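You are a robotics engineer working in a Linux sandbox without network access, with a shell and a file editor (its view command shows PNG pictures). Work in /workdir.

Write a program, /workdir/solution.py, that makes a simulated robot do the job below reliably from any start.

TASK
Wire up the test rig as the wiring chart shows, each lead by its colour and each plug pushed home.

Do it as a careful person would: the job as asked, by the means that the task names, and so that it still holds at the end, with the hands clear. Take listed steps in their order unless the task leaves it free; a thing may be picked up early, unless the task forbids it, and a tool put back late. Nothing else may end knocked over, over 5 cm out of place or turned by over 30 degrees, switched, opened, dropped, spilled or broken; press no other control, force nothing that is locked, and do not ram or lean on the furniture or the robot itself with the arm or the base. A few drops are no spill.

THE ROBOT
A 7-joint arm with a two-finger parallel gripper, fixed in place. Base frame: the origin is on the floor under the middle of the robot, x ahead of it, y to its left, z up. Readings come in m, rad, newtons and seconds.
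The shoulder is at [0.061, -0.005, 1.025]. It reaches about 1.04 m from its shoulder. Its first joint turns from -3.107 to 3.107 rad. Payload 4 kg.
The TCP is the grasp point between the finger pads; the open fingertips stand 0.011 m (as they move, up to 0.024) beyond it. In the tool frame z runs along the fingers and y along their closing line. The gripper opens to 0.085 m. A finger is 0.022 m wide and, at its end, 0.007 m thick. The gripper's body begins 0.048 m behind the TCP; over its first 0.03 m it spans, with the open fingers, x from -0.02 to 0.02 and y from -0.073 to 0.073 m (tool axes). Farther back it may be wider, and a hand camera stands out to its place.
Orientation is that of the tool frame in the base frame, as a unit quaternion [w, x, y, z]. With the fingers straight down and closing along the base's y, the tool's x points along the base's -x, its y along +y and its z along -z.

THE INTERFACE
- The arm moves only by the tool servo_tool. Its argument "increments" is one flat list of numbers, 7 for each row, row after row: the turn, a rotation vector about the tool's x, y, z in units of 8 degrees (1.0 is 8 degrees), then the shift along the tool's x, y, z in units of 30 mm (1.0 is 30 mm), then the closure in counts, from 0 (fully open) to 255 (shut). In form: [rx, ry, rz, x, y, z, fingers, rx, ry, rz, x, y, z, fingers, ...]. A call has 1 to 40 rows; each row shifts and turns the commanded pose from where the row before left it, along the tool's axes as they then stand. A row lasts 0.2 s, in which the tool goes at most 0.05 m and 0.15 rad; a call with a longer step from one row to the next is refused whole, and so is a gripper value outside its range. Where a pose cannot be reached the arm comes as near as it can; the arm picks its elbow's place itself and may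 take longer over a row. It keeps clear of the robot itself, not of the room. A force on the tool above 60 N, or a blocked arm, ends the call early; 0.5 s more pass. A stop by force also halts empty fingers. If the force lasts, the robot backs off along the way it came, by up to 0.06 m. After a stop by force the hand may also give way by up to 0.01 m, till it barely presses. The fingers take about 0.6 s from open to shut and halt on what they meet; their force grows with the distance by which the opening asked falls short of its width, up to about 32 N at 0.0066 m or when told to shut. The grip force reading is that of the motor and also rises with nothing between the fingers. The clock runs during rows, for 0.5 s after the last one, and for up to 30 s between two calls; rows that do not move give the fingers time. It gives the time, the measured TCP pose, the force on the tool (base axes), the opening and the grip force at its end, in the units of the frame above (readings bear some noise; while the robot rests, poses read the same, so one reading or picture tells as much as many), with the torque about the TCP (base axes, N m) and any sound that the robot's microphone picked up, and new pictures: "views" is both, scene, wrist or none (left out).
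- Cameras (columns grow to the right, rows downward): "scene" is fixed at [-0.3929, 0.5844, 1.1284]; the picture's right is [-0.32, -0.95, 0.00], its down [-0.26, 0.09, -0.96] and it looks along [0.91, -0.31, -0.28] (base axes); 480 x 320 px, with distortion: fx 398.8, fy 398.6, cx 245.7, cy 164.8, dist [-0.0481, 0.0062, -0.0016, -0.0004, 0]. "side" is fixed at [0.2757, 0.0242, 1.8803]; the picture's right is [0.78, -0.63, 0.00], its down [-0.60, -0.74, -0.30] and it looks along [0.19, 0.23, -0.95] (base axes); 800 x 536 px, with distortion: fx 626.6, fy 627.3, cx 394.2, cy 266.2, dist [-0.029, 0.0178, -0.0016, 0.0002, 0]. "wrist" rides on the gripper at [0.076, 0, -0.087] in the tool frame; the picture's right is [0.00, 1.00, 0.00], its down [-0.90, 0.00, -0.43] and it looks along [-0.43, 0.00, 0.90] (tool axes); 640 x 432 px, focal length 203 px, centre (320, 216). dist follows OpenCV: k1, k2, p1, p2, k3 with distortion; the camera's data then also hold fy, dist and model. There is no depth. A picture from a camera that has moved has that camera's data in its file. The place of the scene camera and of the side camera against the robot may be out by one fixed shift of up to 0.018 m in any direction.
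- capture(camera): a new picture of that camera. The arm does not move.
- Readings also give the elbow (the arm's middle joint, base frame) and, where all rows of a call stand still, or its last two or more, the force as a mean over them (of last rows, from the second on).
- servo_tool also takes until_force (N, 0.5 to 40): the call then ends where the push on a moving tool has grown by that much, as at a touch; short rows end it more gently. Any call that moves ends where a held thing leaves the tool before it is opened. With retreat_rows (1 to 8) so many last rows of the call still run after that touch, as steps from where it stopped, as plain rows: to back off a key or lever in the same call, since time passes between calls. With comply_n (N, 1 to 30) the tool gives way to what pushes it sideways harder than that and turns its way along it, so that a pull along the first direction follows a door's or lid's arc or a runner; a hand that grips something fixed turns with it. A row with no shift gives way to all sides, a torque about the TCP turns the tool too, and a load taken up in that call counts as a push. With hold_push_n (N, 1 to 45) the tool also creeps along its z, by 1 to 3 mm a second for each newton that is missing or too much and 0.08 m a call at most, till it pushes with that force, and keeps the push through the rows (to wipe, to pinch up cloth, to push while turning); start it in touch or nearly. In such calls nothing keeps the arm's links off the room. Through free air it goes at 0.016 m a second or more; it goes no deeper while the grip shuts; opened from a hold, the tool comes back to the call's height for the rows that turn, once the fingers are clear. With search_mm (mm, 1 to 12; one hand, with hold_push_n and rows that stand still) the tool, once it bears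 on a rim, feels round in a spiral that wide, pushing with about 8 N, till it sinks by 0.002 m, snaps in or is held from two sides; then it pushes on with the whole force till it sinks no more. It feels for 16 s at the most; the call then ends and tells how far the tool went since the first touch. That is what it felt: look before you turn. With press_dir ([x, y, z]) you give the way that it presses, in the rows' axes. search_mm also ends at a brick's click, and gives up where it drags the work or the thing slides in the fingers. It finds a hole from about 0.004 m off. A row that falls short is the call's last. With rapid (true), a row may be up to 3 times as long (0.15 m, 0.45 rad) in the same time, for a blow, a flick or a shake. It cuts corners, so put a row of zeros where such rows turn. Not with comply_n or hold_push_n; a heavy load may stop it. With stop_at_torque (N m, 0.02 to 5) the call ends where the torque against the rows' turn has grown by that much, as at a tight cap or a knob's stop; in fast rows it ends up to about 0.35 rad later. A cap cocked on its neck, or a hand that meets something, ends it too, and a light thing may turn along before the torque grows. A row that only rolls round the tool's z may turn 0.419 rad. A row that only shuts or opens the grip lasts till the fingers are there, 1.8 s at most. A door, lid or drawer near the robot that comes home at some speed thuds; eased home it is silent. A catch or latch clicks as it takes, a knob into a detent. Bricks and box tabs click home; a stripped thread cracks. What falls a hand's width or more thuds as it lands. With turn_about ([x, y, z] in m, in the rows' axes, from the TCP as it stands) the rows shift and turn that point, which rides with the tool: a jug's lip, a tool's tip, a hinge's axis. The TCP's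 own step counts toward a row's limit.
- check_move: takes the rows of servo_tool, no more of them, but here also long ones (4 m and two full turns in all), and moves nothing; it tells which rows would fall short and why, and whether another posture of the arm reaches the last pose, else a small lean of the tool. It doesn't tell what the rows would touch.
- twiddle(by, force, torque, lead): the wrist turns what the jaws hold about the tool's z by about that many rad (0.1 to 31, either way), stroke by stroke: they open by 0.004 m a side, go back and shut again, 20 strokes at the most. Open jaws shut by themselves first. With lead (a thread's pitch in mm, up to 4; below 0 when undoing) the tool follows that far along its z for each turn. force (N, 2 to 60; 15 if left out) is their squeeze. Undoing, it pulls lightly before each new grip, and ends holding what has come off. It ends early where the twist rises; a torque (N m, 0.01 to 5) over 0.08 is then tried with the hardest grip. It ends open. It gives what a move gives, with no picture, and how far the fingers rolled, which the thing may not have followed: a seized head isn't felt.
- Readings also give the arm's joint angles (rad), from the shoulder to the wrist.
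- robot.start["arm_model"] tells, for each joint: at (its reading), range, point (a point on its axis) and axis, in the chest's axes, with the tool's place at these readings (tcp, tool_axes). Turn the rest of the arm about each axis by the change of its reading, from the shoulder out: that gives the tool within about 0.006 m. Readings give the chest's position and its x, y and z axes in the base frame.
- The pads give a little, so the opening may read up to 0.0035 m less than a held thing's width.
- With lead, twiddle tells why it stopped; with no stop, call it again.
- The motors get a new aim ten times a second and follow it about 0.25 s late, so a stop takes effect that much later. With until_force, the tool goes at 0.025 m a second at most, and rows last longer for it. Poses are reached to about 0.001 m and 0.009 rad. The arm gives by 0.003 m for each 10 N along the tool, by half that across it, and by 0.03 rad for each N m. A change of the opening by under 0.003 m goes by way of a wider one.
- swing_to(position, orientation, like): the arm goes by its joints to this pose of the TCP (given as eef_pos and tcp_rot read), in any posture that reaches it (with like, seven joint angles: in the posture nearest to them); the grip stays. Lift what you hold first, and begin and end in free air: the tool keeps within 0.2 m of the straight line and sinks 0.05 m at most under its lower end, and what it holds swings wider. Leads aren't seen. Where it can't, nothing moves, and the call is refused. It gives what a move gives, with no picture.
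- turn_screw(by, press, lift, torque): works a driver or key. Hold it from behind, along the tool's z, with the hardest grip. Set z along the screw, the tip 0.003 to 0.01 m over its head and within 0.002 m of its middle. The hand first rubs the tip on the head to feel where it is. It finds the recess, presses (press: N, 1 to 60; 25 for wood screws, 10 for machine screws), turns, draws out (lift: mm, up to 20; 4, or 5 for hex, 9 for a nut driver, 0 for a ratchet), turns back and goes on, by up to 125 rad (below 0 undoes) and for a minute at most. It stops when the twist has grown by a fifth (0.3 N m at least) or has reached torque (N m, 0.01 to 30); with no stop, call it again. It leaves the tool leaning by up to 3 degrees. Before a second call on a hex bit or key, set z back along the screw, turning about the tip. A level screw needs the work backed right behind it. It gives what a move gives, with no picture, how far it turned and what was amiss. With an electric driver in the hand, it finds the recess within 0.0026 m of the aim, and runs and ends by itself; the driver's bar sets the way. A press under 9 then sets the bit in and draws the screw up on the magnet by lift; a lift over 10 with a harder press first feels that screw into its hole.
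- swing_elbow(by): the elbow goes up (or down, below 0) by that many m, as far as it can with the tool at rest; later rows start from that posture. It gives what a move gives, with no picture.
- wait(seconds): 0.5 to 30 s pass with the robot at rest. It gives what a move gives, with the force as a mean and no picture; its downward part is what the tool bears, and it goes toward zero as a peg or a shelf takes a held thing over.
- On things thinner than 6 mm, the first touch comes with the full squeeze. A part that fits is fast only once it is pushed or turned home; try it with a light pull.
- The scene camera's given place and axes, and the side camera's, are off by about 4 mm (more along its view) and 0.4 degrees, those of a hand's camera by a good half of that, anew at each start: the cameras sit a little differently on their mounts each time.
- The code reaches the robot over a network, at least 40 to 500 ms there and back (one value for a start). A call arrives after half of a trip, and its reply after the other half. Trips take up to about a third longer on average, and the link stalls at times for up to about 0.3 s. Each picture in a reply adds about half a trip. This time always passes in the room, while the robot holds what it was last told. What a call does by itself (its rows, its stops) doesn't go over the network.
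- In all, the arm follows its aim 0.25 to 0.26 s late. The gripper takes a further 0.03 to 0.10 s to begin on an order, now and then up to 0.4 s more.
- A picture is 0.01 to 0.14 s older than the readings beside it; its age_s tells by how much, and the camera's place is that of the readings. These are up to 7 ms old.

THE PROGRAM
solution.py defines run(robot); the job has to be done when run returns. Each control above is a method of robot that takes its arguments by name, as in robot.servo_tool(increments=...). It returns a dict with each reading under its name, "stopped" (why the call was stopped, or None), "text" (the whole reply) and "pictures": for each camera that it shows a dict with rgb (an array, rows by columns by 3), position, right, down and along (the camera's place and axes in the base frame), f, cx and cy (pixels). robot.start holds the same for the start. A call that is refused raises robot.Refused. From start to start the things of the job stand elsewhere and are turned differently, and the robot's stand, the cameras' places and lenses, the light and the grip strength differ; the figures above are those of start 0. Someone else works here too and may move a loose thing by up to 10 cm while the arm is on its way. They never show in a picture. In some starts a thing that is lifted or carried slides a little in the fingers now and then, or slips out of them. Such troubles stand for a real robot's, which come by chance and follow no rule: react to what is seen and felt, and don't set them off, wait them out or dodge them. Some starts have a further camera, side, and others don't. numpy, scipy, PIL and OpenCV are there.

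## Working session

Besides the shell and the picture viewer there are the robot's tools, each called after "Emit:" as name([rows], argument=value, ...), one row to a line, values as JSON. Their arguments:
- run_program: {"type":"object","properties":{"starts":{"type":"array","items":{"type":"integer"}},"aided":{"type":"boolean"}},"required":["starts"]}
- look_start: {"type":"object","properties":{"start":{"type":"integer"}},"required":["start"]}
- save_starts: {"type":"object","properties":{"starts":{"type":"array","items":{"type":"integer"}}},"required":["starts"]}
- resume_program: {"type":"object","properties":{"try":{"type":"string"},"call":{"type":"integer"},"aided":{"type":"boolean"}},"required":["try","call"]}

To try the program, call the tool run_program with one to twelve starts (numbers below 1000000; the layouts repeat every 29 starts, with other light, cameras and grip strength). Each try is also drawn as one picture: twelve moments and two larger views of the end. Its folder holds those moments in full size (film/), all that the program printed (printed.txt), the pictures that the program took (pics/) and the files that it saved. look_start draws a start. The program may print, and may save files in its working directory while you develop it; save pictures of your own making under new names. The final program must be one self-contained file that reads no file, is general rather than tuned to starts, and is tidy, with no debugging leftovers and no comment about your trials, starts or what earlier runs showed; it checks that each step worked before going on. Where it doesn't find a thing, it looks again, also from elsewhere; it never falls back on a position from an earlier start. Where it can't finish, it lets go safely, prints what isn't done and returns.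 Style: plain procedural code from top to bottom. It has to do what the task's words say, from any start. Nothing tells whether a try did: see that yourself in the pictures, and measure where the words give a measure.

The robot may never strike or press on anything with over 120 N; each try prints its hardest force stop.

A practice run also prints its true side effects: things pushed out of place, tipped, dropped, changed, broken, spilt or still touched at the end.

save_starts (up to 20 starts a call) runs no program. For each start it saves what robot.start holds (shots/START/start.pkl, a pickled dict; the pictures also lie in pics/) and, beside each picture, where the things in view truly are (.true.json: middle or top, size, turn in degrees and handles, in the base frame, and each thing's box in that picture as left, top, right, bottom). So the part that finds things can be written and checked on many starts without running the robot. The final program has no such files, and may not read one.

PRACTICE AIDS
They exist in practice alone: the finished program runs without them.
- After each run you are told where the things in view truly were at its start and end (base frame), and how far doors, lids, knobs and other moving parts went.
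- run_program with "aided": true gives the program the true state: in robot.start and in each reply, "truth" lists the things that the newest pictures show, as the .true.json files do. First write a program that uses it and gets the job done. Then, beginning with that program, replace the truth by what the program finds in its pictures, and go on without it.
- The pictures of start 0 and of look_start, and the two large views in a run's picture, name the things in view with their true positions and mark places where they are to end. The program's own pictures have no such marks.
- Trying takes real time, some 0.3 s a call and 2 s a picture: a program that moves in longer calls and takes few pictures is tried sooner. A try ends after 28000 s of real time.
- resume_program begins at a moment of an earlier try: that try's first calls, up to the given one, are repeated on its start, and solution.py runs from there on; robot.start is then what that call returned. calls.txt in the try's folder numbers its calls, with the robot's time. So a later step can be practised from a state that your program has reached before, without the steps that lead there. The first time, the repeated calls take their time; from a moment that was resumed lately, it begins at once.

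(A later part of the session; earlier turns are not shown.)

```bash
cd /workdir; sed -n 900,1430p dev/main.py
```

```text
    across, beside = np.meshgrid(np.arange(-0.013, 0.0121, 0.002), np.arange(0, opening / 2 + 0.0095, 0.0015))
    ends = np.stack([across, beside, np.full_like(across, finger_reach(opening)[1])], -1)
    ends = pose[0] + np.vstack([ends, ends * (1, -1, 1)]) @ pose[1].T
    on_top = np.vstack([beside, beside]) < hold["size"][0] / 2 - 0.001
    weight = np.where(on_top, 1.5, np.where(ends[..., 2] < 0.0052, 1.0, 0.12))
    return (weight * on_map(clutter["cords"], ends) + ~on_top * on_map(clutter["bulky"], ends)).sum() / 2


def socket_pose(socket, held, out):
    """The tool's pose that holds a plug this far out from its seat."""
    seat = seated_plug(socket)
    axes = seat["axes"] @ held["axes"].T
    return seat["place"] - AHEAD * out - axes @ held["place"], axes, 0.0


def plan_grip(holds, clutter, direct_only=False):
    """The cheapest grip on any of the holds that is within reach and clear of the rig; else None."""
    best = None
    for hold in holds:
        failed, setbacks = state["failed_grips"][hold["colour"]], state["setbacks"][hold["colour"]]
        for style in grip_styles(hold["tow"] > 0):
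            cost = style["cost"] + hold["tow"] * 40
            if best and cost >= best["cost"]:
                break
            if direct_only and not style["direct"]:
                continue
            pose, opening = grip_pose(hold, style)
            if not (within_reach(*pose) and within_reach(*shifted(pose, UP * 0.06))):
                continue
            axes = plug_axes(0.0) @ lean(style["tilt"])
            if style["direct"] and not all(within_reach(socket_place(hold["socket"]) + (0, -out, 0.015), axes, 0.0)
                                           for out in (0.02, 0.06)):
                continue
            clearance = rig_clearance(pose[0] + hand_points(opening) @ pose[1].T)
            if clearance < 0.0015:
                continue
            cost += max(0.005 - clearance, 0) * 500 + clutter_cost(hold, pose, opening, clutter)
            cost += 3 * failed.count(grip_kind(hold, style)) + state["dice"].random() * min(setbacks / 2, 2)
            if not best or cost < best["cost"]:
                best = {**style, "cost": cost, "hold": hold, "pose": pose, "opening": opening}
    return best


def grip_kind(hold, style):
    return hold["socket"], round(hold["tow"] / 0.04), style["direct"], bool(style["roll"]), bool(style["flip"])


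# ---------------------------------------------------------------- choosing what to do next

def harm_map(colour, wanted, leads):
    """A map of the harm that a lead does by lying there, above all in the way of the wanted one."""
    grid = map_grid(0.0)
    harm = np.zeros(grid.shape[:2], np.float32)
    for other in CHART.keys() - {colour}:
        weight = 1.0 if other == wanted or anchors(other) else 0.05
        harm += weight * np.clip(loop_depth(other, grid) / 0.15 + 1, 0, 3).astype(np.float32)
        taken = np.zeros_like(harm)
        for point in leads[other]["points"] if other in leads else []:
            cv2.circle(taken, np.round((point - MAP_LOW) / MAP_STEP).astype(int).tolist(), 15, 1.0, -1)
        harm += (3.0 if other == wanted else 0.6) * cv2.GaussianBlur(taken, (0, 0), 5)
    return harm


def towards(starts, goal, most):
    """The points reached by going from each start toward the goal, by at most this far."""
    ways = goal - starts
    return starts + ways * np.minimum(most / (np.linalg.norm(ways, axis=-1, keepdims=True) + 1e-6), 1)


def free_spots(hold, harm):
    """Places to draw the held part of a lead to, each with its cost, best first.

    A loose lead is drawn taut, so that it comes to lie on the line from there to its far end.
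    """
    spots = np.array(list(itertools.product(np.arange(-0.42, 0.425, 0.015), np.arange(-0.27, -0.10, 0.015))))
    way, span = (np.linalg.norm(spots - hold[name], axis=1) for name in ("end", "far_end"))
    landing = towards(spots, hold["end"], hold["tow"])
    if hold["anchor"] is None:
        length = LEAD_LENGTH - hold["tow"]
        cost = 80 * np.maximum(length + 0.012 - span, 0)
    else:
        length = 0.04
        cost = 500 * np.maximum(span + hold["tow"] - 0.85 * CORD_LENGTH, 0)
        cost += 6 * np.linalg.norm(spots - socket_place(hold["socket"])[:2] - (0, -0.12), axis=1)
    cost += 8 * way + 200 * np.maximum(hold["tow"] + (0.05 if hold["tow"] else 0.015) - way, 0)
    cost += 100 * np.maximum(landing[:, 1] + 0.09, 0) + 30 * np.maximum(-0.24 - spots[:, 1], 0)
    for end, extent in ((landing, hold["tow"] + 0.05), (towards(spots, hold["far_end"], length), length)):
        cost += on_map(harm, np.linspace(spots, end, 24)).mean(0) * extent / 0.014
    cost += state["dice"].random(len(spots)) * min(state["setbacks"][hold["colour"]] / 2, 2)
    return [(cost[index], np.r_[spots[index], hold["size"][1] / 2]) for index in np.argsort(cost)]


def trailing_cost(hold):
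    """How badly the far end of a loose lead fares when this end is plugged in: pushed, or drawn under a loop."""
    boot = socket_place(hold["socket"])[:2] - (0, 0.06)
    path = np.linspace(hold["far_end"], towards(boot, hold["far_end"], 0.25), 12)
    return 15 * max(0.27 - np.linalg.norm(hold["far_end"] - boot), 0) + 20 * np.clip(depth_in_loops(path) + 0.1, 0, 0.3)


def plan_lead(colour, wanted, leads, views, shove):
    """The best next grip on a lead, to plug it in or to shove it aside: on a plug if it can be had, else on the cord."""
    lead, harm, plans = leads[colour], harm_map(colour, wanted, leads), []
    options = [(plug, [plug_hold(plug)] + cord_holds(plug_hold(plug), plug["cord"])) for plug in lead["plugs"]]
    if anchors(colour) and not options:
        anchor, = anchors(colour)
        cord = cord_from_socket(anchor, views, lead["share"])
        end = {"colour": colour, "anchor": anchor, "socket": sum(CHART[colour]) - anchor,
               "end": cord[0, :2], "far_end": socket_place(anchor)[:2] - (0, 0.04)}
        options = [(None, cord_holds(end, cord))]
    for plug, holds in options:
        if shove and anchors(colour) and plug:
            gaps = np.vstack([gaps for other, gaps in lead["under"].items() if other not in leads])
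            beyond = np.flatnonzero(near(course_of(plug), gaps, 0.01)).max(initial=0) * CORD_STEP
            holds = [hold for hold in holds if hold["tow"] > beyond]
        plan = plan_grip(holds, clutter_maps(views, colour, plug))
        if plan:
            hold = plan["hold"]
            if shove:
                plan["cost"] = plan["cost"] / 2 + free_spots(hold, harm)[0][0] + 8 * (depth_in_loops(hold["place"]) > 0)
            elif hold["anchor"] is None:
                plan["cost"] += trailing_cost(hold)
            plans.append({**plan, "plug": plug, "harm": harm, "shove": shove})
    return min(plans, key=lambda plan: plan["cost"], default=None)


def in_the_way(colour, leads):
    """The leads to shove aside before this one is plugged in, lest they get hooked; the topmost first.

    They are those that lie on it or where its loop will lie, and the lead itself if it lies under a loop.
    """
    lead = leads[colour]
    names = [name for name, other in leads.items() if name != colour and not anchors(name) and
             (name in lead["under"] or (loop_depth(colour, other["points"]) > 0).any())]
    names.sort(key=lambda name: len(leads[name]["under"]))
    if lead["under"].keys() - leads.keys() or not anchors(colour) and depth_in_loops(lead["points"]) > 0.05:
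        names.append(colour)
    return [name for name in names if state["shoves"][name] < 4]


def plan_next(views):
    """The next grip: a begun lead comes first, then one with little in its way, near the rig."""
    leads = read_leads(views)
    obstacles = {colour: in_the_way(colour, leads) for colour in leads}
    note("leads", *[f"{c}:{len(l['plugs'])}" + "".join(" <" + o for o in l["under"]) + "".join(" !" + o for o in obstacles[c]) + ";" for c, l in leads.items()])

    def urgency(colour):
        nearness = np.mean([plug["place"][1] for plug in leads[colour]["plugs"]] or [-0.3])
        bother = sum(1 + 2 * (name != colour and bool(leads[name]["under"])) for name in obstacles[colour])
        return (len(anchors(colour)) + 0.3 * (colour == state["last"]) + nearness - 0.3 * bother
                - 0.15 * state["setbacks"][colour])

    for colour in sorted(leads, key=urgency, reverse=True):
        for name, shove in [(name, True) for name in obstacles[colour]] + [(colour, False)]:
            plan = plan_lead(name, colour, leads, views, shove)
            if plan:
                state["last"] = colour
                return plan
    return None


# ---------------------------------------------------------------- picking up and putting down

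def look_closely(plan):
    """Look at the plug from two near places and plan the grip anew; the hand ends just above it."""
    hold, colour = plan["hold"], plan["hold"]["colour"]
    state["grip"] = grip_for(plan["opening"] + 0.008)
    above = shifted(plan["pose"], UP * HOVER)
    beside = [shifted(above, plug_axes(above[2]) @ (-back, side, 0.06))
              for back, side in ((0.04, 0.055), (0.04, -0.055), (0, 0.085), (0, -0.085), (0.04, 0))]
    beside = next((pose for pose in beside if fits(pose, 0.04, 0.008)), shifted(above, UP * 0.06))
    views = [read_bench(look_from(*route(shifted(beside, UP * 0.04)), beside))]
    if hold["tow"]:
        ridge = cord_ridge(bench_map(views, lambda view: {"cord": view["share"][colour]}, 0.003)[0]["cord"])
        beside_cord = hold["place"] + np.arange(-0.012, 0.0121, 0.001)[:, None] * hold["axes"][:, 1]
        shown = cv2.GaussianBlur(on_map(ridge, beside_cord)[None], (0, 0), 1.5)[0]
        if shown.max() < 0.4:
            raise Trouble("the cord is no longer there")
        hold = {**hold, "place": beside_cord[shown.argmax()]}
    else:
        maps, shown = bench_map(views, lambda view: {"plug": view["share"][colour]}, 0.008)
        if on_map(cv2.blur(np.maximum(maps["plug"], ~shown), (9, 9)), hold["place"][None])[0] < 0.3:
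            state["doubted"].append(hold["place"])
            raise Trouble("the plug is no longer there")
        views.append(read_bench(look_from(shifted(above, UP * 0.05), above)))
        hold = plug_hold({**hold, **measure_plug(views, hold)})
    clutter = clutter_maps(views, colour, plan["plug"] if hold["tow"] else hold)
    fresh = plan_grip([hold], clutter)
    if not fresh:
        raise Trouble("no grip was found")
    return {**plan, **fresh}


def measure_plug(views, plug):
    """The pose of a plug on the bench; it is taken to lie flat unless it plainly does not."""
    colour = plug["colour"]
    width, height = PLUG[colour][:2]
    flat = {"place": np.r_[plug["place"][:2], height / 2], "axes": plug_axes(yaw_of(plug["axes"][:, 0]))}
    flat = fit_plug(views, colour, flat, (10, 10, 0.05, 0.1, 0.1, 20))
    flat = fit_plug(views, colour, flat, (3, 3, 0.05, 0.1, 0.1, 5))
    free = fit_plug(views, colour, flat, (3, 3, 5, 5, 10, 5))
    pitch = np.arcsin(free["axes"][2, 0])
    raised = free["place"][2] > max(width, height) / 2 + 0.0015 and free["misfit"] < flat["misfit"]
    note("measure", colour, flat["place"], flat["misfit"], "free", free["shift"], free["misfit"], "raised", raised)
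    best = {**free, "axes": plug_axes(yaw_of(free["axes"][:, 0]), pitch)} if raised else flat
    if best["misfit"] > 0.35:
        state["doubted"].append(plug["place"])
        raise Trouble("what lies there is not the plug")
    return {"place": best["place"], "axes": best["axes"]}


def take_hold(plan):
    """Come down, shut the fingers and check their width; gives the held thing's pose in the tool frame."""
    hold, pose = plan["hold"], plan["pose"]
    state["grip"] = grip_for(plan["opening"])
    above = shifted(pose, UP * HOVER)
    if abs(pose[2] - state["yaw"]) > 25 * DEG:
        move(shifted(present_pose(), UP * 0.07))
        move(*route(shifted(above, UP * 0.07)))
    move(above, stride=0.02, rest=2)
    settle(above, 0.001)
    move(shifted(pose, UP * 0.004), stride=0.004, until_force=6)
    if tool_pose()[0][2] > pose[0][2] + 0.0075:
        raise Trouble("the fingers came down on something")
    move(pose, stride=0.0015, until_force=4, rest=3)
    while np.linalg.norm(tool_force()) > 2:
        note("bears", tool_force(), (tool_pose()[0] - pose[0]) * 1000)
        if tool_pose()[0][2] > pose[0][2] + 0.002:
            raise Trouble("the fingers bear on something")
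        move(shifted(present_pose(), UP * 0.001), rest=3)
    reply = set_grip(SHUT, 4)
    place, axes = tool_pose()
    note("grip", hold["colour"], "opening", reply["opening"], "off", (place - pose[0]) * 1000, "force", tool_force())
    width, height = hold["size"]
    slop = 0.0045 if plan["roll"] else 0.0015
    if not (0.0008 if hold["tow"] else height - 0.0015) < reply["opening"] < width + slop:
        raise Trouble("the fingers did not close on the lead alone")
    along = hold["axes"][:, 0] - axes[:, 1] * (hold["axes"][:, 0] @ axes[:, 1])
    along /= np.linalg.norm(along)
    left = axes[:, 1] * np.sign(axes[:, 1] @ hold["axes"][:, 1])
    return {"place": axes.T @ (hold["place"] - place) * (1, 0, 1),
            "axes": axes.T @ np.stack([along, left, np.cross(along, left)], 1)}


def carry(*poses):
    """Move a held lead, gently enough to stop at a snag."""
    opening = state["reply"]["opening"]
    reply = move(*poses, stride=0.02, twist=0.1, until_force=SNAG)
    if reply["opening"] < 0.6 * opening:
        raise Trouble("the lead slipped out of the fingers")
    if reply["stopped"]:
        raise Trouble("the lead is caught: " + reply["stopped"])


def lift_clear(held):
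    """Lift what is held to the carrying height, and away from the rig."""
    place, axes, yaw = present_pose()
    _, y, z = place + axes @ held["place"]
    raised = (place + UP * (CARRY_HEIGHT - z), axes, yaw)
    carry(shifted(present_pose(), UP * 0.012 - AHEAD * 0.003 * (y > -0.06)),
          shifted(raised, AHEAD * min(-0.075 - y, 0)))


def laying_pose(plan, held, spot, turn, roll):
    """The tool's pose that has the held part at a spot, turned and rolled, or as near as the bench allows."""
    _, axes, yaw = plan["pose"]
    axes = turn_z(turn) @ axes
    axes = Rotation.from_rotvec(axes @ held["axes"][:, 0] * roll).as_matrix() @ axes
    place = spot + UP * 0.001 - axes @ held["place"]
    lowest = (place + hand_points(plan["hold"]["size"][0] + 0.006) @ axes.T)[:, 2].min()
    return place + UP * max(0.0015 - lowest, 0), axes, yaw + turn


def choose_laying(plan, held, clutter, rolls):
    """The spot, turn and roll at which to lay the held part of a lead so that its plug is easy to grip."""
    hold, options = plan["hold"], []
    for spot_cost, spot in free_spots(hold, plan["harm"]):
        if options and (spot_cost > min(options)[0] or len(options) > 120):
            break
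        straight = wrap(yaw_of(spot[:2] - hold["far_end"]) - hold["yaw"]) if hold["anchor"] is None else 0.0
        facing = np.clip(hold["yaw"] + straight, -60 * DEG, 60 * DEG) - hold["yaw"]
        turns = {straight, straight / 2, 0.0} if hold["tow"] else {straight, (straight + facing) / 2, facing}
        for turn, (rank, roll) in itertools.product(turns, enumerate(rolls)):
            if not fits(laying_pose(plan, held, spot, turn, roll), plan["opening"], 0.01):
                continue
            cost = spot_cost + 2 * abs(turn - straight) + 8 * rank
            if not hold["tow"] and not plan["shove"]:
                then = {**hold, "place": spot, "axes": plug_axes(hold["yaw"] + turn), "yaw": hold["yaw"] + turn}
                regrip = plan_grip([then], clutter, direct_only=True)
                cost += regrip["cost"] if regrip else 20
            options.append((cost, len(options), (spot, turn, roll)))
    if not options:
        raise Trouble("there is no free place for the lead")
    note("lay at", min(options)[2], "cost", min(options)[0], len(options))
    return min(options)[2]


def lay_down(plan, held, clutter, rolls=(0.0,)):
    """Put the held part of a lead on a free place; a roll tips a plug over onto its broad side."""
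    spot, turn, roll = choose_laying(plan, held, clutter, rolls)
    pose = laying_pose(plan, held, spot, turn, roll)
    aloft = spot + UP * (CARRY_HEIGHT - spot[2]) - plug_axes(plan["hold"]["yaw"] + turn)[:, 0] * 0.012
    lift_clear(held)
    carry(*route(laying_pose(plan, held, aloft, turn, 0.0)))
    if roll:
        # Rolling farther in the air takes the rest of the lead along, which would else twist the plug back.
        farther = [laying_pose(plan, held, aloft + UP * 0.015, turn, roll * share) for share in (1.7, 1.5, 1.3)]
        note("farther", [fits(pose, 0.02, 0.01) for pose in farther])
        carry(*[pose for pose in farther if fits(pose, 0.02, 0.01)][:1], laying_pose(plan, held, aloft, turn, roll))
    carry(shifted(pose, UP * 0.008))
    move(pose, stride=0.002, until_force=3)
    set_grip(grip_for(plan["hold"]["size"][0] + 0.006 if roll else plan["opening"]), 3)
    place, axes, yaw = present_pose()
    move((place - axes[:, 2] * 0.03, axes, yaw), stride=0.008)
    move(shifted(present_pose(), UP * 0.1))
    state["failed_grips"][plan["hold"]["colour"]].clear()


def let_go():
    """Set down whatever is held, right where it is, and raise the hand."""
    if state["grip"] == SHUT and state["reply"]["opening"] > 0.001:
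        place, axes, yaw = present_pose()
        clear = (place + AHEAD * min(-0.085 - place[1], 0), axes, yaw)
        lowest = (place + hand_points(0.03) @ axes.T)[:, 2].min()
        if lowest < 0.012 or not move(clear, stride=0.004, until_force=SNAG)["stopped"]:
            move(shifted(present_pose(), UP * min(0.002 - lowest, 0)), stride=0.004, until_force=SNAG)
    if state["grip"] == SHUT:
        set_grip(grip_for(max(state["reply"]["opening"], 0.014) + 0.010), 3)
    move(shifted(present_pose(), UP * max(0.17 - tool_pose()[0][2], 0.01)), stride=0.02, until_force=30)


# ---------------------------------------------------------------- plugging in

def see_held(colour, held):
    """The held plug's pose in the tool frame, by the newest picture; None where it has slid too far."""
    view = read_bench(newest_picture())
    place, axes = tool_pose()
    cases = silhouette(view, [corners(*block) for block in rig_blocks()[:2 + len(DEVICES)]], 1)
    view["hidden"] = cases | (hand_mask(view, 2) & (colour == "black"))
    fit = {"place": place + axes @ held["place"], "axes": axes @ held["axes"]}
    for _ in range(2):
        fit = fit_plug([view], colour, fit, (5, 1, 0.02, 0.1, 0.1, 1))
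    seen = {"place": axes.T @ (fit["place"] - place), "axes": axes.T @ fit["axes"]}
    slid = (seen["place"] - held["place"]) @ held["axes"]
    note("held", colour, slid * 1000, fit["misfit"])
    return seen if fit["misfit"] < 0.25 and -0.004 < slid[0] < 0.008 else None


def still_out(held):
    """How far the held plug's body stands off the face of the rig."""
    place, axes = tool_pose()
    return -(place + axes @ held["place"])[1] - HALF_BODY


def push_home(held, search):
    """Feel the held plug into its socket, try it with a light pull and push it home; gives whether it is."""
    reply = servo(still(5), hold_push_n=PUSH, search_mm=search, press_dir=(tool_pose()[1].T @ AHEAD).tolist())
    note("push", reply["stopped"], reply.get("the tool went since the first touch"), "heard", reply.get("heard"), "out", still_out(held) * 1000, tool_force())
    if still_out(held) > 0.006:
        return False
    for _ in range(2):
        move(shifted(present_pose(), AHEAD * 0.010), stride=0.001, until_force=PUSH - 5)
        depth = still_out(held)
        note("firm", depth * 1000, state["reply"].get("heard"), tool_force())
        servo(still(1))
        if depth < 0.003 and move(shifted(present_pose(), -AHEAD * 0.005), stride=0.0004, until_force=PULL)["stopped"]:
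            note("pulled", still_out(held) * 1000, tool_force())
            if still_out(held) < depth + 0.0015:
                move(shifted(present_pose(), AHEAD * 0.005), stride=0.001, until_force=PULL * 2)
                note("home", still_out(held) * 1000, tool_force())
                return True
    return False


def leave_seated(socket):
    state["seated"].add(socket)
    set_grip(grip_for(PLUG[LEAD_AT[socket]][0] + 0.011), 3)
    move(shifted(present_pose(), UP * 0.03 - AHEAD * 0.004), shifted(present_pose(), UP * 0.11 - AHEAD * 0.03),
         stride=0.02)
    print(f"the {LEAD_AT[socket]} plug is in {SOCKETS[socket][0]}")


def plug_in(plan, held):
    """Carry a held plug to its socket and push it home; gives whether it went."""
    colour, socket = plan["hold"]["colour"], plan["hold"]["socket"]
    tip = PLUG[colour][2]
    lift_clear(held)
    before = socket_pose(socket, held, tip + 0.022)
    carry(*route(shifted(before, UP * (CARRY_HEIGHT - SOCKET_HEIGHT) - AHEAD * 0.012)), before)
    for search in (3, 7):
        move(before, stride=0.01, rest=2, views="wrist")
        seen = see_held(colour, held)
        if not seen:
            return False
        move(socket_pose(socket, seen, tip + 0.005), stride=0.006, rest=1)
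        settle(socket_pose(socket, seen, tip + 0.002), 0.0006)
        if push_home(seen, search):
            leave_seated(socket)
            return True
        move(shifted(present_pose(), -AHEAD * max(tip + 0.008 - still_out(seen), 0)), stride=0.002)
    return False


def work_on(plan, views):
    """Grip as planned, then plug in or, where that is not yet possible, lay the lead out better."""
    colour = plan["hold"]["colour"]
    clutter = clutter_maps(views, colour, plan["plug"])
    plan = look_closely(plan)
    state["failed_grips"][colour].append(grip_kind(plan["hold"], plan))
    note("plan", colour, plan["hold"]["socket"], plan["hold"]["place"], "yaw", round(plan["hold"]["yaw"] / DEG), "tow", plan["hold"]["tow"], *[f"{k} {round(plan[k] / DEG)}" for k in ("flip", "tilt", "roll", "swivel") if plan[k]], *[f"{k} {plan[k] * 1000}" for k in ("back", "gap", "lift")], "cost", plan["cost"], "SHOVE for " + str(state["last"]) if plan["shove"] else "DIRECT" if plan["direct"] else "STAGE")
    held = take_hold(plan)
    width, height = plan["hold"]["size"]
    if plan["shove"]:
        state["shoves"][colour] += 1
        lay_down(plan, held, clutter)
    elif width > height and not plan["roll"] and state["reply"]["opening"] < (width + height) / 2:
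        print(f"the {colour} plug lies on its narrow side; tipping it over")
        state["setbacks"][colour] += 0.5
        state["roll"] *= -1
        lay_down(plan, held, clutter, (state["roll"], -state["roll"]))
    elif not plan["direct"]:
        state["setbacks"][colour] += 0.5
        lay_down(plan, held, clutter)
    elif not plug_in(plan, held):
        print(f"the {colour} plug did not go in; taking a new grip")
        state["setbacks"][colour] += 1
        lay_down(plan, held, clutter)


def check_seats():
    """Look along the row of plugs; gives how far each stands out of its socket, or None where it is gone."""
    views = []
    for x in np.linspace(-0.32, 0.32, 7) * (-1 if tool_pose()[0][0] > 0 else 1):
        poses = [camera_pose((x, -0.055, 0.20), 0.0, tilt * DEG) for tilt in (20, 30, 10)]
        views.append(read_bench(look_from(*route(next((pose for pose in poses if within_reach(*pose)), poses[0])))))
        cases = [corners(*block) for block in rig_blocks()[:2 + len(DEVICES)]]
        views[-1]["hidden"] = views[-1]["hand"] | silhouette(views[-1], cases, 1)
    gaps = {}
    for socket in sorted(state["seated"]):
        fit = seated_plug(socket)
        nearest = sorted(views, key=lambda view: abs(view["place"][0] - fit["place"][0]))[:2]
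        for _ in range(2):
            fit = fit_plug(nearest, LEAD_AT[socket], fit, (5, 0.3, 0.3, 0.1, 0.1, 0.1))
        gaps[socket] = -fit["place"][1] - HALF_BODY if fit["misfit"] < 0.4 else None
        note("seat", socket, (-fit["place"][1] - HALF_BODY) * 1000, fit["misfit"])
    return gaps


def press_again(socket, gap):
    """Grip a plug that stands out of its socket and push it home."""
    width = PLUG[LEAD_AT[socket]][0]
    axes = plug_axes(0.0) @ lean(24 * DEG)
    plug = seated_plug(socket)["place"] - AHEAD * gap
    pose = (plug - UP * 0.001 - axes[:, 2] * finger_reach(width)[1], axes, 0.0)
    state["grip"] = grip_for(width + 0.012)
    move(*route(shifted(pose, UP * 0.08 - AHEAD * 0.02)), shifted(pose, UP * HOVER), rest=2)
    settle(shifted(pose, UP * HOVER))
    if move(pose, stride=0.003, until_force=4)["stopped"] or abs(set_grip(SHUT, 4)["opening"] - width) > 0.0015:
        raise Trouble("the plug in the socket could not be gripped")
    place, axes = tool_pose()
    if not push_home({"place": axes.T @ (plug - place)}, 2):
        raise Trouble("the plug does not go home")
    leave_seated(socket)


def mend_seats():
    """Strike off the plugs that have come out and push home those that stand out; gives whether all was well."""
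    faults = {socket: gap for socket, gap in check_seats().items() if gap is None or gap > 0.0015}
    for socket, gap in faults.items():
        print(f"the plug in {SOCKETS[socket][0]} has come {'out' if gap is None else 'loose'}")
        state["seated"].remove(socket)
        state["shoves"][LEAD_AT[socket]] = 0
    for socket, gap in faults.items():
        if gap is not None:
            press_again(socket, gap)
    return not faults


def wire_up():
    """Work on one plug after another until all are seen to be home; gives whether they are."""
    troubled = False
    for _ in range(ROUNDS):
        colour = None
        try:
            if len(state["seated"]) == len(SOCKETS):
                if mend_seats():
                    return True
                continue
            if troubled and state["seated"]:
                mend_seats()
            views = survey_bench(wander=troubled)
            plan = plan_next(views)
            troubled = not plan
            if plan:
                colour = plan["hold"]["colour"]
                work_on(plan, views)
        except (Trouble, state["robot"].Refused) as trouble:
            print(f"{colour or 'no'} lead in hand: {trouble}")
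            if colour:
                state["setbacks"][colour] += 1
            troubled = True
            let_go()
    return False


def fresh_state(robot, camera, shoulder):
    return {"robot": robot, "reply": robot.start, "grip": 0, "yaw": 0.0, "camera": camera, "base_shoulder": shoulder,
            "mount": np.zeros(6), "grey": np.full(3, 128.0), "socket_x": np.array([x for _, x in SOCKETS]),
            "seated": set(), "doubted": [], "last": None, "roll": TIP_OVER, "dice": np.random.default_rng(1),
            "failed_grips": {colour: [] for colour in CHART},
            "setbacks": dict.fromkeys(CHART, 0), "shoves": dict.fromkeys(CHART, 0)}


def run(robot):
    place, axes = base_pose(robot.start)
    camera = axes.T @ (robot.start["pictures"]["wrist"]["position"] - place)
    shoulder = np.array(robot.start["chest position"]) + RIGHT * robot.start["arm_model"]["point"][0][0]
    state.update(fresh_state(robot, camera, shoulder))
    try:
        survey_rig()
        move(shifted(present_pose(), UP * 0.1))
    except (Trouble, robot.Refused) as trouble:
        print(f"Not done: no lead is plugged in, as {trouble}.")
        return
    note("rig", state["rig"], state["shoulder"])
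    done = wire_up()
    let_go()
    survey_bench(0)  # note(
    missing = [SOCKETS[socket][0] for socket in range(len(SOCKETS)) if socket not in state["seated"]]
    print("All twelve plugs are home." if done else f"Not done: {', '.join(missing) or 'the last check of the plugs'}.")
```

```bash
cd /workdir; cat dev/rec.py dev/rl.py dev/fin.py dev/k5.py dev/res.py dev/build.sh dev/ed.py; grep -v "^#.* \(held\|firm\|pulled\|home\|push\|measure\|seat\) " runs/014_start126/notes.txt | cut -c1-200 | head -90
```

```text
# ---- development recorder
import pickle as _pickle, time as _time, traceback as _tb
_run = run
np.set_printoptions(precision=3, suppress=True, linewidth=200)
_notes = []
def note(*a):
    f = lambda x: round(float(x), 4) if isinstance(x, (float, np.floating)) else {k: f(v) for k, v in x.items()} if isinstance(x, dict) else x
    _notes.append(" ".join(["#%d t=%.0f" % (len(state["log"]) - 1, state["reply"]["time"])] + [str(f(x)) for x in a]))
_print = print
def print(*a):
    note("PRINT", *a)
    if "is in" not in str(a[0]): _print(str(" ".join(map(str, a)))[:110])
class _Rec:
    def __init__(self, robot):
        self._r = robot; self.start = robot.start; self.Refused = robot.Refused; self.log = [("start", {}, self._pack(robot.start), {})]
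    def _pack(self, r):
        r = dict(r)
        r["pictures"] = {c: {**p, "rgb": cv2.imencode(".png", p["rgb"])[1]} for c, p in (r.get("pictures") or {}).items()}
        return r
    def __getattr__(self, name):
        def call(**kw):
            snap = {k: _pickle.loads(_pickle.dumps(state.get(k))) for k in ("rig", "mount", "socket_x", "seated", "yaw", "grey", "grip", "failed_grips", "setbacks", "doubted", "last", "camera", "shoves", "roll")}
            import sys
            f = sys._getframe(1); names = []
            while f and f.f_code.co_name != "run": names.append(f.f_code.co_name); f = f.f_back
            snap["where"] = names[::-1]
            try: r = getattr(self._r, name)(**kw)
            except self.Refused as e:
                self.log.append((name, kw, {"refused": str(e)}, snap)); raise
            self.log.append((name, kw, self._pack(r), snap))
            return r
        return call
def run(robot):
    rec = _Rec(robot); t = _time.time(); c = _time.process_time()
    state["log"] = rec.log
    try: _run(rec)
    finally:
        _pickle.dump(rec.log, open("rec.pkl", "wb"))
        open("notes.txt", "w").write("\n".join(_notes) + "\n")
        print("real %.0f s, cpu %.0f s" % (_time.time() - t, _time.process_time() - c))
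import pickle,cv2,numpy as np,sys
import main as M
from main import *
np.set_printoptions(precision=3,suppress=True,linewidth=170)
def load(run):
    L=pickle.load(open(f'/workdir/runs/{run}/rec.pkl','rb'))
    return L
def pic(L,i,cam='wrist'):
    r=L[i][2];p=dict(r['pictures'][cam]);p['rgb']=cv2.imdecode(p['rgb'],cv2.IMREAD_COLOR)
    if cam=='wrist' and i>0: p['tool']={k:r[k] for k in("eef_pos","tcp_rot","opening")}
    if 'tool' in p and L[i][3].get('camera') is not None:
        a,b=base_pose(r);p['position']=a+b@L[i][3]['camera']
    return p
def restore(L,i):
    s=L[0][2]
    state.update(failed_grips={c:[] for c in CHART},setbacks=dict.fromkeys(CHART,0),camera=np.array([.076,0,-.087]),doubted=[],last=None,shoves=dict.fromkeys(CHART,0),roll=TIP_OVER,dice=np.random.default_rng(1),reply=s,grip=0,yaw=0.,mount=np.zeros(6),seated=set(),socket_x=np.array([x for _,x in SOCKETS]),grey=np.full(3,128.),base_shoulder=np.array(s["chest position"])+(s['arm_model']["point"][0][0],0,0))
    for k,v in L[i][3].items():
        if v is not None and k!='where': state[k]=v
    if 'rig' in state:set_rig(state['rig'])
    if 'eef_pos' in L[i][2]: state['reply']=L[i][2]
def pics(L): return [i for i,l in enumerate(L) if i>0 and 'wrist' in l[2].get('pictures',{})]
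def save(name,im): cv2.imwrite('/workdir/v/'+name,np.ascontiguousarray(im[...,::-1]) if im.ndim==3 else im)
def edge(im,mask,col):
    m=mask.astype('u1');im[(m>0)&(cv2.erode(m,np.ones((3,3)))==0)]=col

M.note=lambda *a:print(*a)
def show(p):
    if p is None: return None
    h=p['hold'];return (h['colour'],h['socket'],h['place'].round(3),round(h['yaw']/DEG),round(h['tow'],3),{k:round(p[k]/DEG) for k in("flip","tilt","roll","swivel")},{k:round(float(p[k]),4) for k in("back","gap","lift","direct","cost")})
from rl import *
def omap(L,idx,h=0.008):
    restore(L,idx[0]);state['seated']=set()
    views=[read_bench(pic(L,j)) for j in idx]
    for v in views: v['hidden']=v['hand']
    maps,seen=bench_map(views,lambda v:{k:v['rgb'][...,k] for k in range(3)},h)
    im=np.stack([maps[k] for k in range(3)],-1).astype('u1')
    return np.ascontiguousarray(im[::-1][90:440,200:1200])
def overviews(L):
    I=[j for j in pics(L) if 'survey_bench' in L[j][3]['where']]
    return [I[k:k+3] for k in range(0,len(I),3)]
if __name__=='__main__':
    tiles=[]
    for a in sys.argv[1:]:
        run,_,ks=a.partition(':');L=load(run);O=overviews(L)
        for k in (ks.split(',') if ks else ['-1']):
            k=int(k);o=O[k] if k<0 else [x for x in O if x[0]<=k][-1]
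            im=cv2.resize(omap(L,o),None,fx=.8,fy=.8,interpolation=cv2.INTER_AREA)
            cv2.putText(im,f'{run} #{o[0]}',(2,272),0,.5,(255,255,255));tiles.append(im)
    if len(tiles)%2:tiles.append(tiles[0]*0)
    save('a.png',np.vstack([np.hstack(tiles[k:k+2]) for k in range(0,len(tiles),2)]))
"""offline planner check: run:idx ..."""
from fin import *
import time
T=[]
for a in sys.argv[1:]:
    run,_,ks=a.partition(':');L=load(run);O=overviews(L)
    for k in ks.split(','):
        o=[x for x in O if x[0]<=int(k)][-1]
        im=omap(L,o);restore(L,o[-1]);views=[read_bench(pic(L,j)) for j in o]
        t=time.time();plan=plan_next(views);print(run,o[0],state['last'],plan and plan['shove'],show(plan),'%.1fs'%(time.time()-t))
        f=lambda p:(int(p[0]*1000+500),int(30-p[1]*1000))
        for l in read_leads(views).values():
            for p in l['points']: cv2.circle(im,f(p),1,(0,255,255),-1)
        if plan:
            h=plan['hold'];cv2.circle(im,f(h['place']),14,(255,255,255),1)
            if plan['shove'] or not plan['direct']:
                p,ax,_=plan['pose'];held={'place':ax.T@(h['place']-p),'axes':ax.T@h['axes']}
                t=time.time();spot,turn,roll=choose_laying(plan,held,clutter_maps(views,h['colour'],plan['plug']),(0.,))
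                cv2.arrowedLine(im,f(h['place']),f(spot),(255,255,255),1,tipLength=.05)
                cv2.line(im,f(spot),f(towards(spot[:2],h['far_end'],LEAD_LENGTH-h['tow'])),(0,255,0),1)
        im=cv2.resize(im,None,fx=.55,fy=.55,interpolation=cv2.INTER_AREA);cv2.putText(im,f'{run[4:]} #{o[0]} for {state["last"]}',(2,186),0,.45,(255,255,255));T.append(im)
while len(T)%3:T.append(T[0]*0)
save('a.png',np.vstack([np.hstack(T[k:k+3]) for k in range(0,len(T),3)]))
"""usage: res.py run call [exp.py] -> solution.py that resumes with the recorded state"""
import sys,pickle,base64
from rl import *
run,call=sys.argv[1],int(sys.argv[2]);L=load(run)
off=L[0][3].get('offset',0)
snap={k:v for k,v in L[call-off+1][3].items() if k!='where' and v is not None}
snap['base_shoulder']=L[0][3]['base_shoulder'] if 'base_shoulder' in L[0][3] else np.array(L[0][2]["chest position"])+(L[0][2]['arm_model']["point"][0][0],0,0)
src=open('main.py').read()
src+='''

import pickle as _p, base64 as _b
def _resume(robot):
    state.update(fresh_state(robot, np.zeros(3), np.zeros(3)) if "fresh_state" in globals() else dict(robot=robot, reply=robot.start, dice=np.random.default_rng(1)))
    state.update(_p.loads(_b.b64decode(%r)))
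    set_rig(state["rig"])
    state["log"][0][3].update(offset=%d, base_shoulder=state["base_shoulder"])
''' % (base64.b64encode(pickle.dumps(snap)),call)
src+=open(sys.argv[3]).read() if len(sys.argv)>3 else 'def experiment():\n    wire_up()\n'
src+='''
def run(robot):
    _resume(robot)
    experiment()
'''
open('../solution.py','w').write(src+open('rec.py').read())
#!/bin/sh
cd /workdir
if [ "$1" = dbg ]; then cat dev/main.py dev/rec.py > solution.py; else python3 dev/strip.py > solution.py; fi
python3 -m py_compile solution.py
import re
P='/workdir/dev/main.py'
class Ed:
    def __enter__(s): s.t=open(P).read(); return s
    def __exit__(s,e,*a):
        if e is None: open(P,'w').write(s.t)
    def rep(s,a,b):
        assert s.t.count(a)==1,(s.t.count(a),a); s.t=s.t.replace(a,b)
    def span(s,name):
        m=re.search(r'^(@[^\n]*\n)?def '+name+r'\(.*?(?=^(?:def |@|# ---)|\Z)',s.t,re.S|re.M); assert m,name; return m
    def fn(s,name,new):
        m=s.span(name); s.t=s.t[:m.start()]+(new.strip('\n')+'\n\n\n' if new.strip() else '')+s.t[m.end():]; s.t=s.t.rstrip()+'\n'
    def after(s,name,new):
        m=s.span(name); s.t=s.t[:m.end()].rstrip()+'\n\n\n'+new.strip('\n')+'\n\n\n'+s.t[m.end():]; s.t=s.t.rstrip()+'\n'
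#13 t=46 rig [ 0.499  0.427  0.74  -0.786] [-0.008 -0.612  0.284]
#17 t=62 leads red:2 !orange; orange:2 !red; black:2 !red !orange !yellow; yellow:2 !orange !purple; blue:2 !orange !yellow !purple; purple:2 !yellow;
#19 t=71 plan red 0 [-0.336 -0.155  0.007] yaw 88 tow 0.0 tilt 24 back 4.0 gap 7.0 lift 1.5 cost 2.6049 SHOVE for orange
#23 t=80 grip red opening 0.0142 off [-0.521 -0.013  0.886] force [-0.269 -0.226  0.14 ]
#23 t=80 lay at (array([-0.42 , -0.24 ,  0.007]), np.float64(0.22217586222379682), 0.0) cost 1.5455 3
#33 t=110 leads red:2 !orange; orange:2; black:2 !orange !yellow; yellow:2 !orange !purple; blue:2 !orange !yellow !purple; purple:2 !yellow;
#35 t=120 plan orange 2 [-0.254 -0.112  0.007] yaw 104 tow 0.0 tilt 24 back 0.0 gap 7.0 lift 5.5 cost 2.5221 DIRECT
#39 t=130 grip orange opening 0.0138 off [-0.346  0.516  0.077] force [ 0.028 -0.297  0.54 ]
#53 t=163 PRINT the orange plug is in STOP OUT
#57 t=174 leads red:2; orange:1; black:2 !yellow; yellow:2 !purple; blue:2 !yellow !purple; purple:2 !yellow;
#59 t=182 plan orange 4 [ 0.018 -0.062  0.007] yaw -58 tow 0.0 tilt 24 back 0.0 gap 7.0 lift 1.5 cost 0.0 DIRECT
#63 t=192 grip orange opening 0.0141 off [ 0.536  0.172 -0.728] force [ 0.184 -0.028  0.03 ]
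#76 t=222 PRINT the orange plug is in CONTROLLER POWER
#79 t=231 leads red:2; black:2 !yellow; yellow:2 !purple; blue:2 !yellow !purple; purple:2 !yellow;
#81 t=240 plan red 1 [-0.109 -0.177  0.007] yaw -76 tow 0.0 tilt 24 back 0.0 gap 7.0 lift 1.5 cost 0.0 DIRECT
#85 t=249 grip red opening 0.0141 off [ 0.074 -0.007  0.286] force [ 0.276  0.318 -0.22 ]
#97 t=282 PRINT the red plug is in STOP IN
#101 t=293 leads red:1; black:2 !yellow; yellow:2 !purple; blue:2 !yellow !purple; purple:2 !yellow;
#103 t=303 plan red 0 [-0.432 -0.247  0.007] yaw 115 tow 0.0 tilt 24 back 0.0 gap 7.0 lift 5.5 cost 3.0108 DIRECT
#107 t=312 grip red opening 0.0141 off [-0.361 -0.649  0.286] force [ 0.014 -0.028  0.18 ]
#119 t=347 PRINT the red plug is in BATTERY OUT
#123 t=358 leads black:2 !yellow; yellow:2 !purple; blue:2 !yellow !purple; purple:2 !yellow;
#125 t=367 plan purple 10 [ 0.094 -0.11   0.007] yaw 91 tow 0.0 tilt 24 back 0.0 gap 7.0 lift 5.5 cost 5.9575 SHOVE for yellow
#130 t=378 grip purple opening 0.016 off [-0.017 -0.547  0.501] force [-0.474  0.686  1.83 ]
#130 t=378 lay at (array([-0.3  , -0.225,  0.007]), np.float64(0.13634733409276656), 0.0) cost 3.3707 3
#141 t=421 leads black:2 !yellow; yellow:2; blue:2 !yellow; purple:2 !yellow;
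#143 t=430 plan yellow 6 [-0.011 -0.125  0.007] yaw 103 tow 0.0 tilt 24 back 4.0 gap 7.0 lift 1.5 cost 1.926 DIRECT
#149 t=442 grip yellow opening 0.0159 off [-0.604 -0.414  0.509] force [0.127 0.226 0.35 ]
#161 t=474 PRINT the yellow plug is in CONTROLLER NET
#164 t=483 leads black:2; yellow:1; blue:2; purple:2;
#166 t=492 plan yellow 8 [ 0.276 -0.068  0.007] yaw -61 tow 0.0 tilt 24 back 0.0 gap 7.0 lift 1.5 cost 0.0 DIRECT
#170 t=501 grip yellow opening 0.0161 off [-0.986 -0.019  0.2  ] force [-0.042 -0.071  0.04 ]
#184 t=542 PRINT the yellow plug is in LASER NET
#187 t=550 leads black:2; blue:2; purple:2;
#189 t=559 plan blue 7 [ 0.08  -0.21   0.007] yaw 97 tow 0.0 tilt 24 back 0.0 gap 7.0 lift 1.5 cost 0.2442 DIRECT
#194 t=570 grip blue opening 0.0161 off [-0.315  0.391 -0.693] force [-0.05  0.12  0.11]
#208 t=606 PRINT the blue plug is in CONTROLLER BUS
#211 t=614 leads black:2; blue:1; purple:2;
#213 t=624 plan blue 9 [ 0.308 -0.179  0.007] yaw -100 tow 0.0 tilt 24 back 0.0 gap 7.0 lift 1.5 cost 0.0 DIRECT
#217 t=633 grip blue opening 0.0158 off [-0.548 -0.421 -0.105] force [0.085 0.17  0.33 ]
#231 t=668 PRINT the blue plug is in SHOULDER IN
#235 t=680 leads black:2; purple:2;
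#237 t=689 plan purple 10 [-0.299 -0.224  0.007] yaw 99 tow 0.0 tilt 24 back 0.0 gap 7.0 lift 5.5 cost 2.7524 DIRECT
#241 t=698 grip purple opening 0.016 off [ 0.012 -0.128 -0.286] force [-0.05   0.021  0.29 ]
#255 t=752 PRINT the purple plug is in SHOULDER OUT
#258 t=760 leads black:2; purple:1 <blue !purple;
#259 t=767 plan purple 11 [ 0.233 -0.106  0.002] yaw 55 tow 0.037 flip 180 tilt 13 back 0.0 gap 7.0 lift 1.5 cost 12.6943 SHOVE for purple
#265 t=780 grip purple opening 0.0031 off [-0.254 -0.395 -0.387] force [0.014 0.212 0.33 ]
#265 t=780 lay at (array([ 0.3  , -0.105,  0.002]), 0.0, 0.0) cost 1.0534 1
#267 t=786 PRINT purple lead in hand: the lead is caught: stopped in row 3: the force on the tool changed by as much as was asked; the commanded pose now lies on the row's line, as far along as the to
#281 t=830 leads black:2; purple:1;
#282 t=838 plan purple 11 [ 0.286 -0.08   0.002] yaw 78 tow 0.037 tilt 18 back 0.0 gap 7.0 lift 1.5 cost 13.2054 STAGE
#286 t=846 bears [-0.545  0.148  4.78 ] [ 0.106  1.017 -0.159]
#287 t=848 bears [0.297 0.693 3.26 ] [-0.035  0.452  0.041]
#288 t=850 bears [0.134 0.347 2.49 ] [-0.035  0.31   0.941]
#290 t=854 grip purple opening 0.004 off [-1.096  0.946  3.541] force [-0.149  1.421  2.85 ]
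#290 t=854 lay at (array([ 0.36 , -0.105,  0.002]), 0.0, 0.0) cost 1.1701 1
#292 t=859 PRINT purple lead in hand: the lead is caught: stopped in row 2: the force on the tool changed by as much as was asked; the commanded pose now lies on the row's line, as far along as the to
#303 t=890 PRINT the plug in SHOULDER OUT has come loose
#316 t=936 PRINT the purple plug is in SHOULDER OUT
#319 t=944 leads black:2; purple:1;
#321 t=953 plan purple 11 [ 0.262 -0.076  0.01 ] yaw -251 tow 0.0 flip 180 tilt 13 roll 9 back 0.0 gap 7.0 lift 1.5 cost 10.8541 STAGE
#326 t=964 grip purple opening 0.0147 off [0.51  0.352 1.034] force [0.311 0.    0.13 ]
#326 t=964 lay at (array([ 0.3  , -0.135,  0.007]), np.float64(1.66927196124669), 0.0) cost 4.3545 122
#336 t=992 leads black:2; purple:1;
#338 t=1003 plan purple 11 [ 0.303 -0.13   0.007] yaw -195 tow 0.0 tilt 24 swivel 10 back 0.0 gap 7.0 lift 5.5 cost 6.8131 DIRECT
#342 t=1013 grip purple opening 0.0143 off [-1.493 -0.643 -0.482] force [ 0.149 -0.148 -0.07 ]
#342 t=1013 PRINT the purple plug lies on its narrow side; tipping it over
#342 t=1013 lay at (array([ 0.255, -0.195,  0.007]), np.float64(2.3558745636388156), -0.9599310885968813) cost 9.2615 121
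#344 t=1026 farther [np.False_, np.True_, np.True_]
#353 t=1052 leads black:2; purple:1;
#355 t=1062 plan purple 11 [ 0.261 -0.195  0.007] yaw -146 tow 0.0 tilt 18 back 0.0 gap 7.0 lift 5.5 cost 4.6887 DIRECT
#360 t=1073 grip purple opening 0.0141 off [ 0.342  0.126 -0.008] force [0.064 0.262 0.09 ]
#360 t=1073 PRINT the purple plug lies on its narrow side; tipping it over
#360 t=1073 lay at (array([ 0.3  , -0.15 ,  0.007]), 0.0, 0.9599310885968813) cost 4.2573 123
#362 t=1084 farther [np.True_, np.True_, np.True_]
#372 t=1117 leads black:2; purple:1;
#374 t=1128 plan purple 11 [ 0.301 -0.141  0.007] yaw -144 tow 0.0 tilt 18 back 0.0 gap 7.0 lift 5.5 cost 4.7029 DIRECT
#378 t=1137 grip purple opening 0.0141 off [-0.451  0.019  0.262] force [ 0.149 -0.064  0.2  ]
#378 t=1137 PRINT the purple plug lies on its narrow side; tipping it over
#378 t=1137 lay at (array([ 0.27 , -0.195,  0.007]), np.float64(1.4665759151592705), -0.9599310885968813) cost 7.1649 123
#380 t=1150 farther [np.False_, np.False_, np.True_]
#389 t=1174 leads black:2; purple:1;
#391 t=1185 plan purple 11 [ 0.27  -0.193  0.007] yaw -142 tow 0.0 tilt 24 back 0.0 gap 7.0 lift 5.5 cost 4.6558 DIRECT
#395 t=1195 grip purple opening 0.0143 off [-0.197  0.466  0.692] force [0.163 0.149 0.05 ]
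#395 t=1195 PRINT the purple plug lies on its narrow side; tipping it over
#395 t=1195 lay at (array([ 0.345, -0.135,  0.007]), 0.0, 0.9599310885968813) cost 3.9392 122
#397 t=1208 farther [np.True_, np.True_, np.True_]
#398 t=1212 PRINT purple lead in hand: the lead is caught: stopped in row 19: the arm was blocked (forearm on something outside); the commanded pose is now the measured one
#414 t=1282 leads black:2; purple:1;
```

```bash
cd /workdir/dev; python3 fin.py 014_start126:17,141,235,258,281,319,336,353
```

```text
(no output)
```

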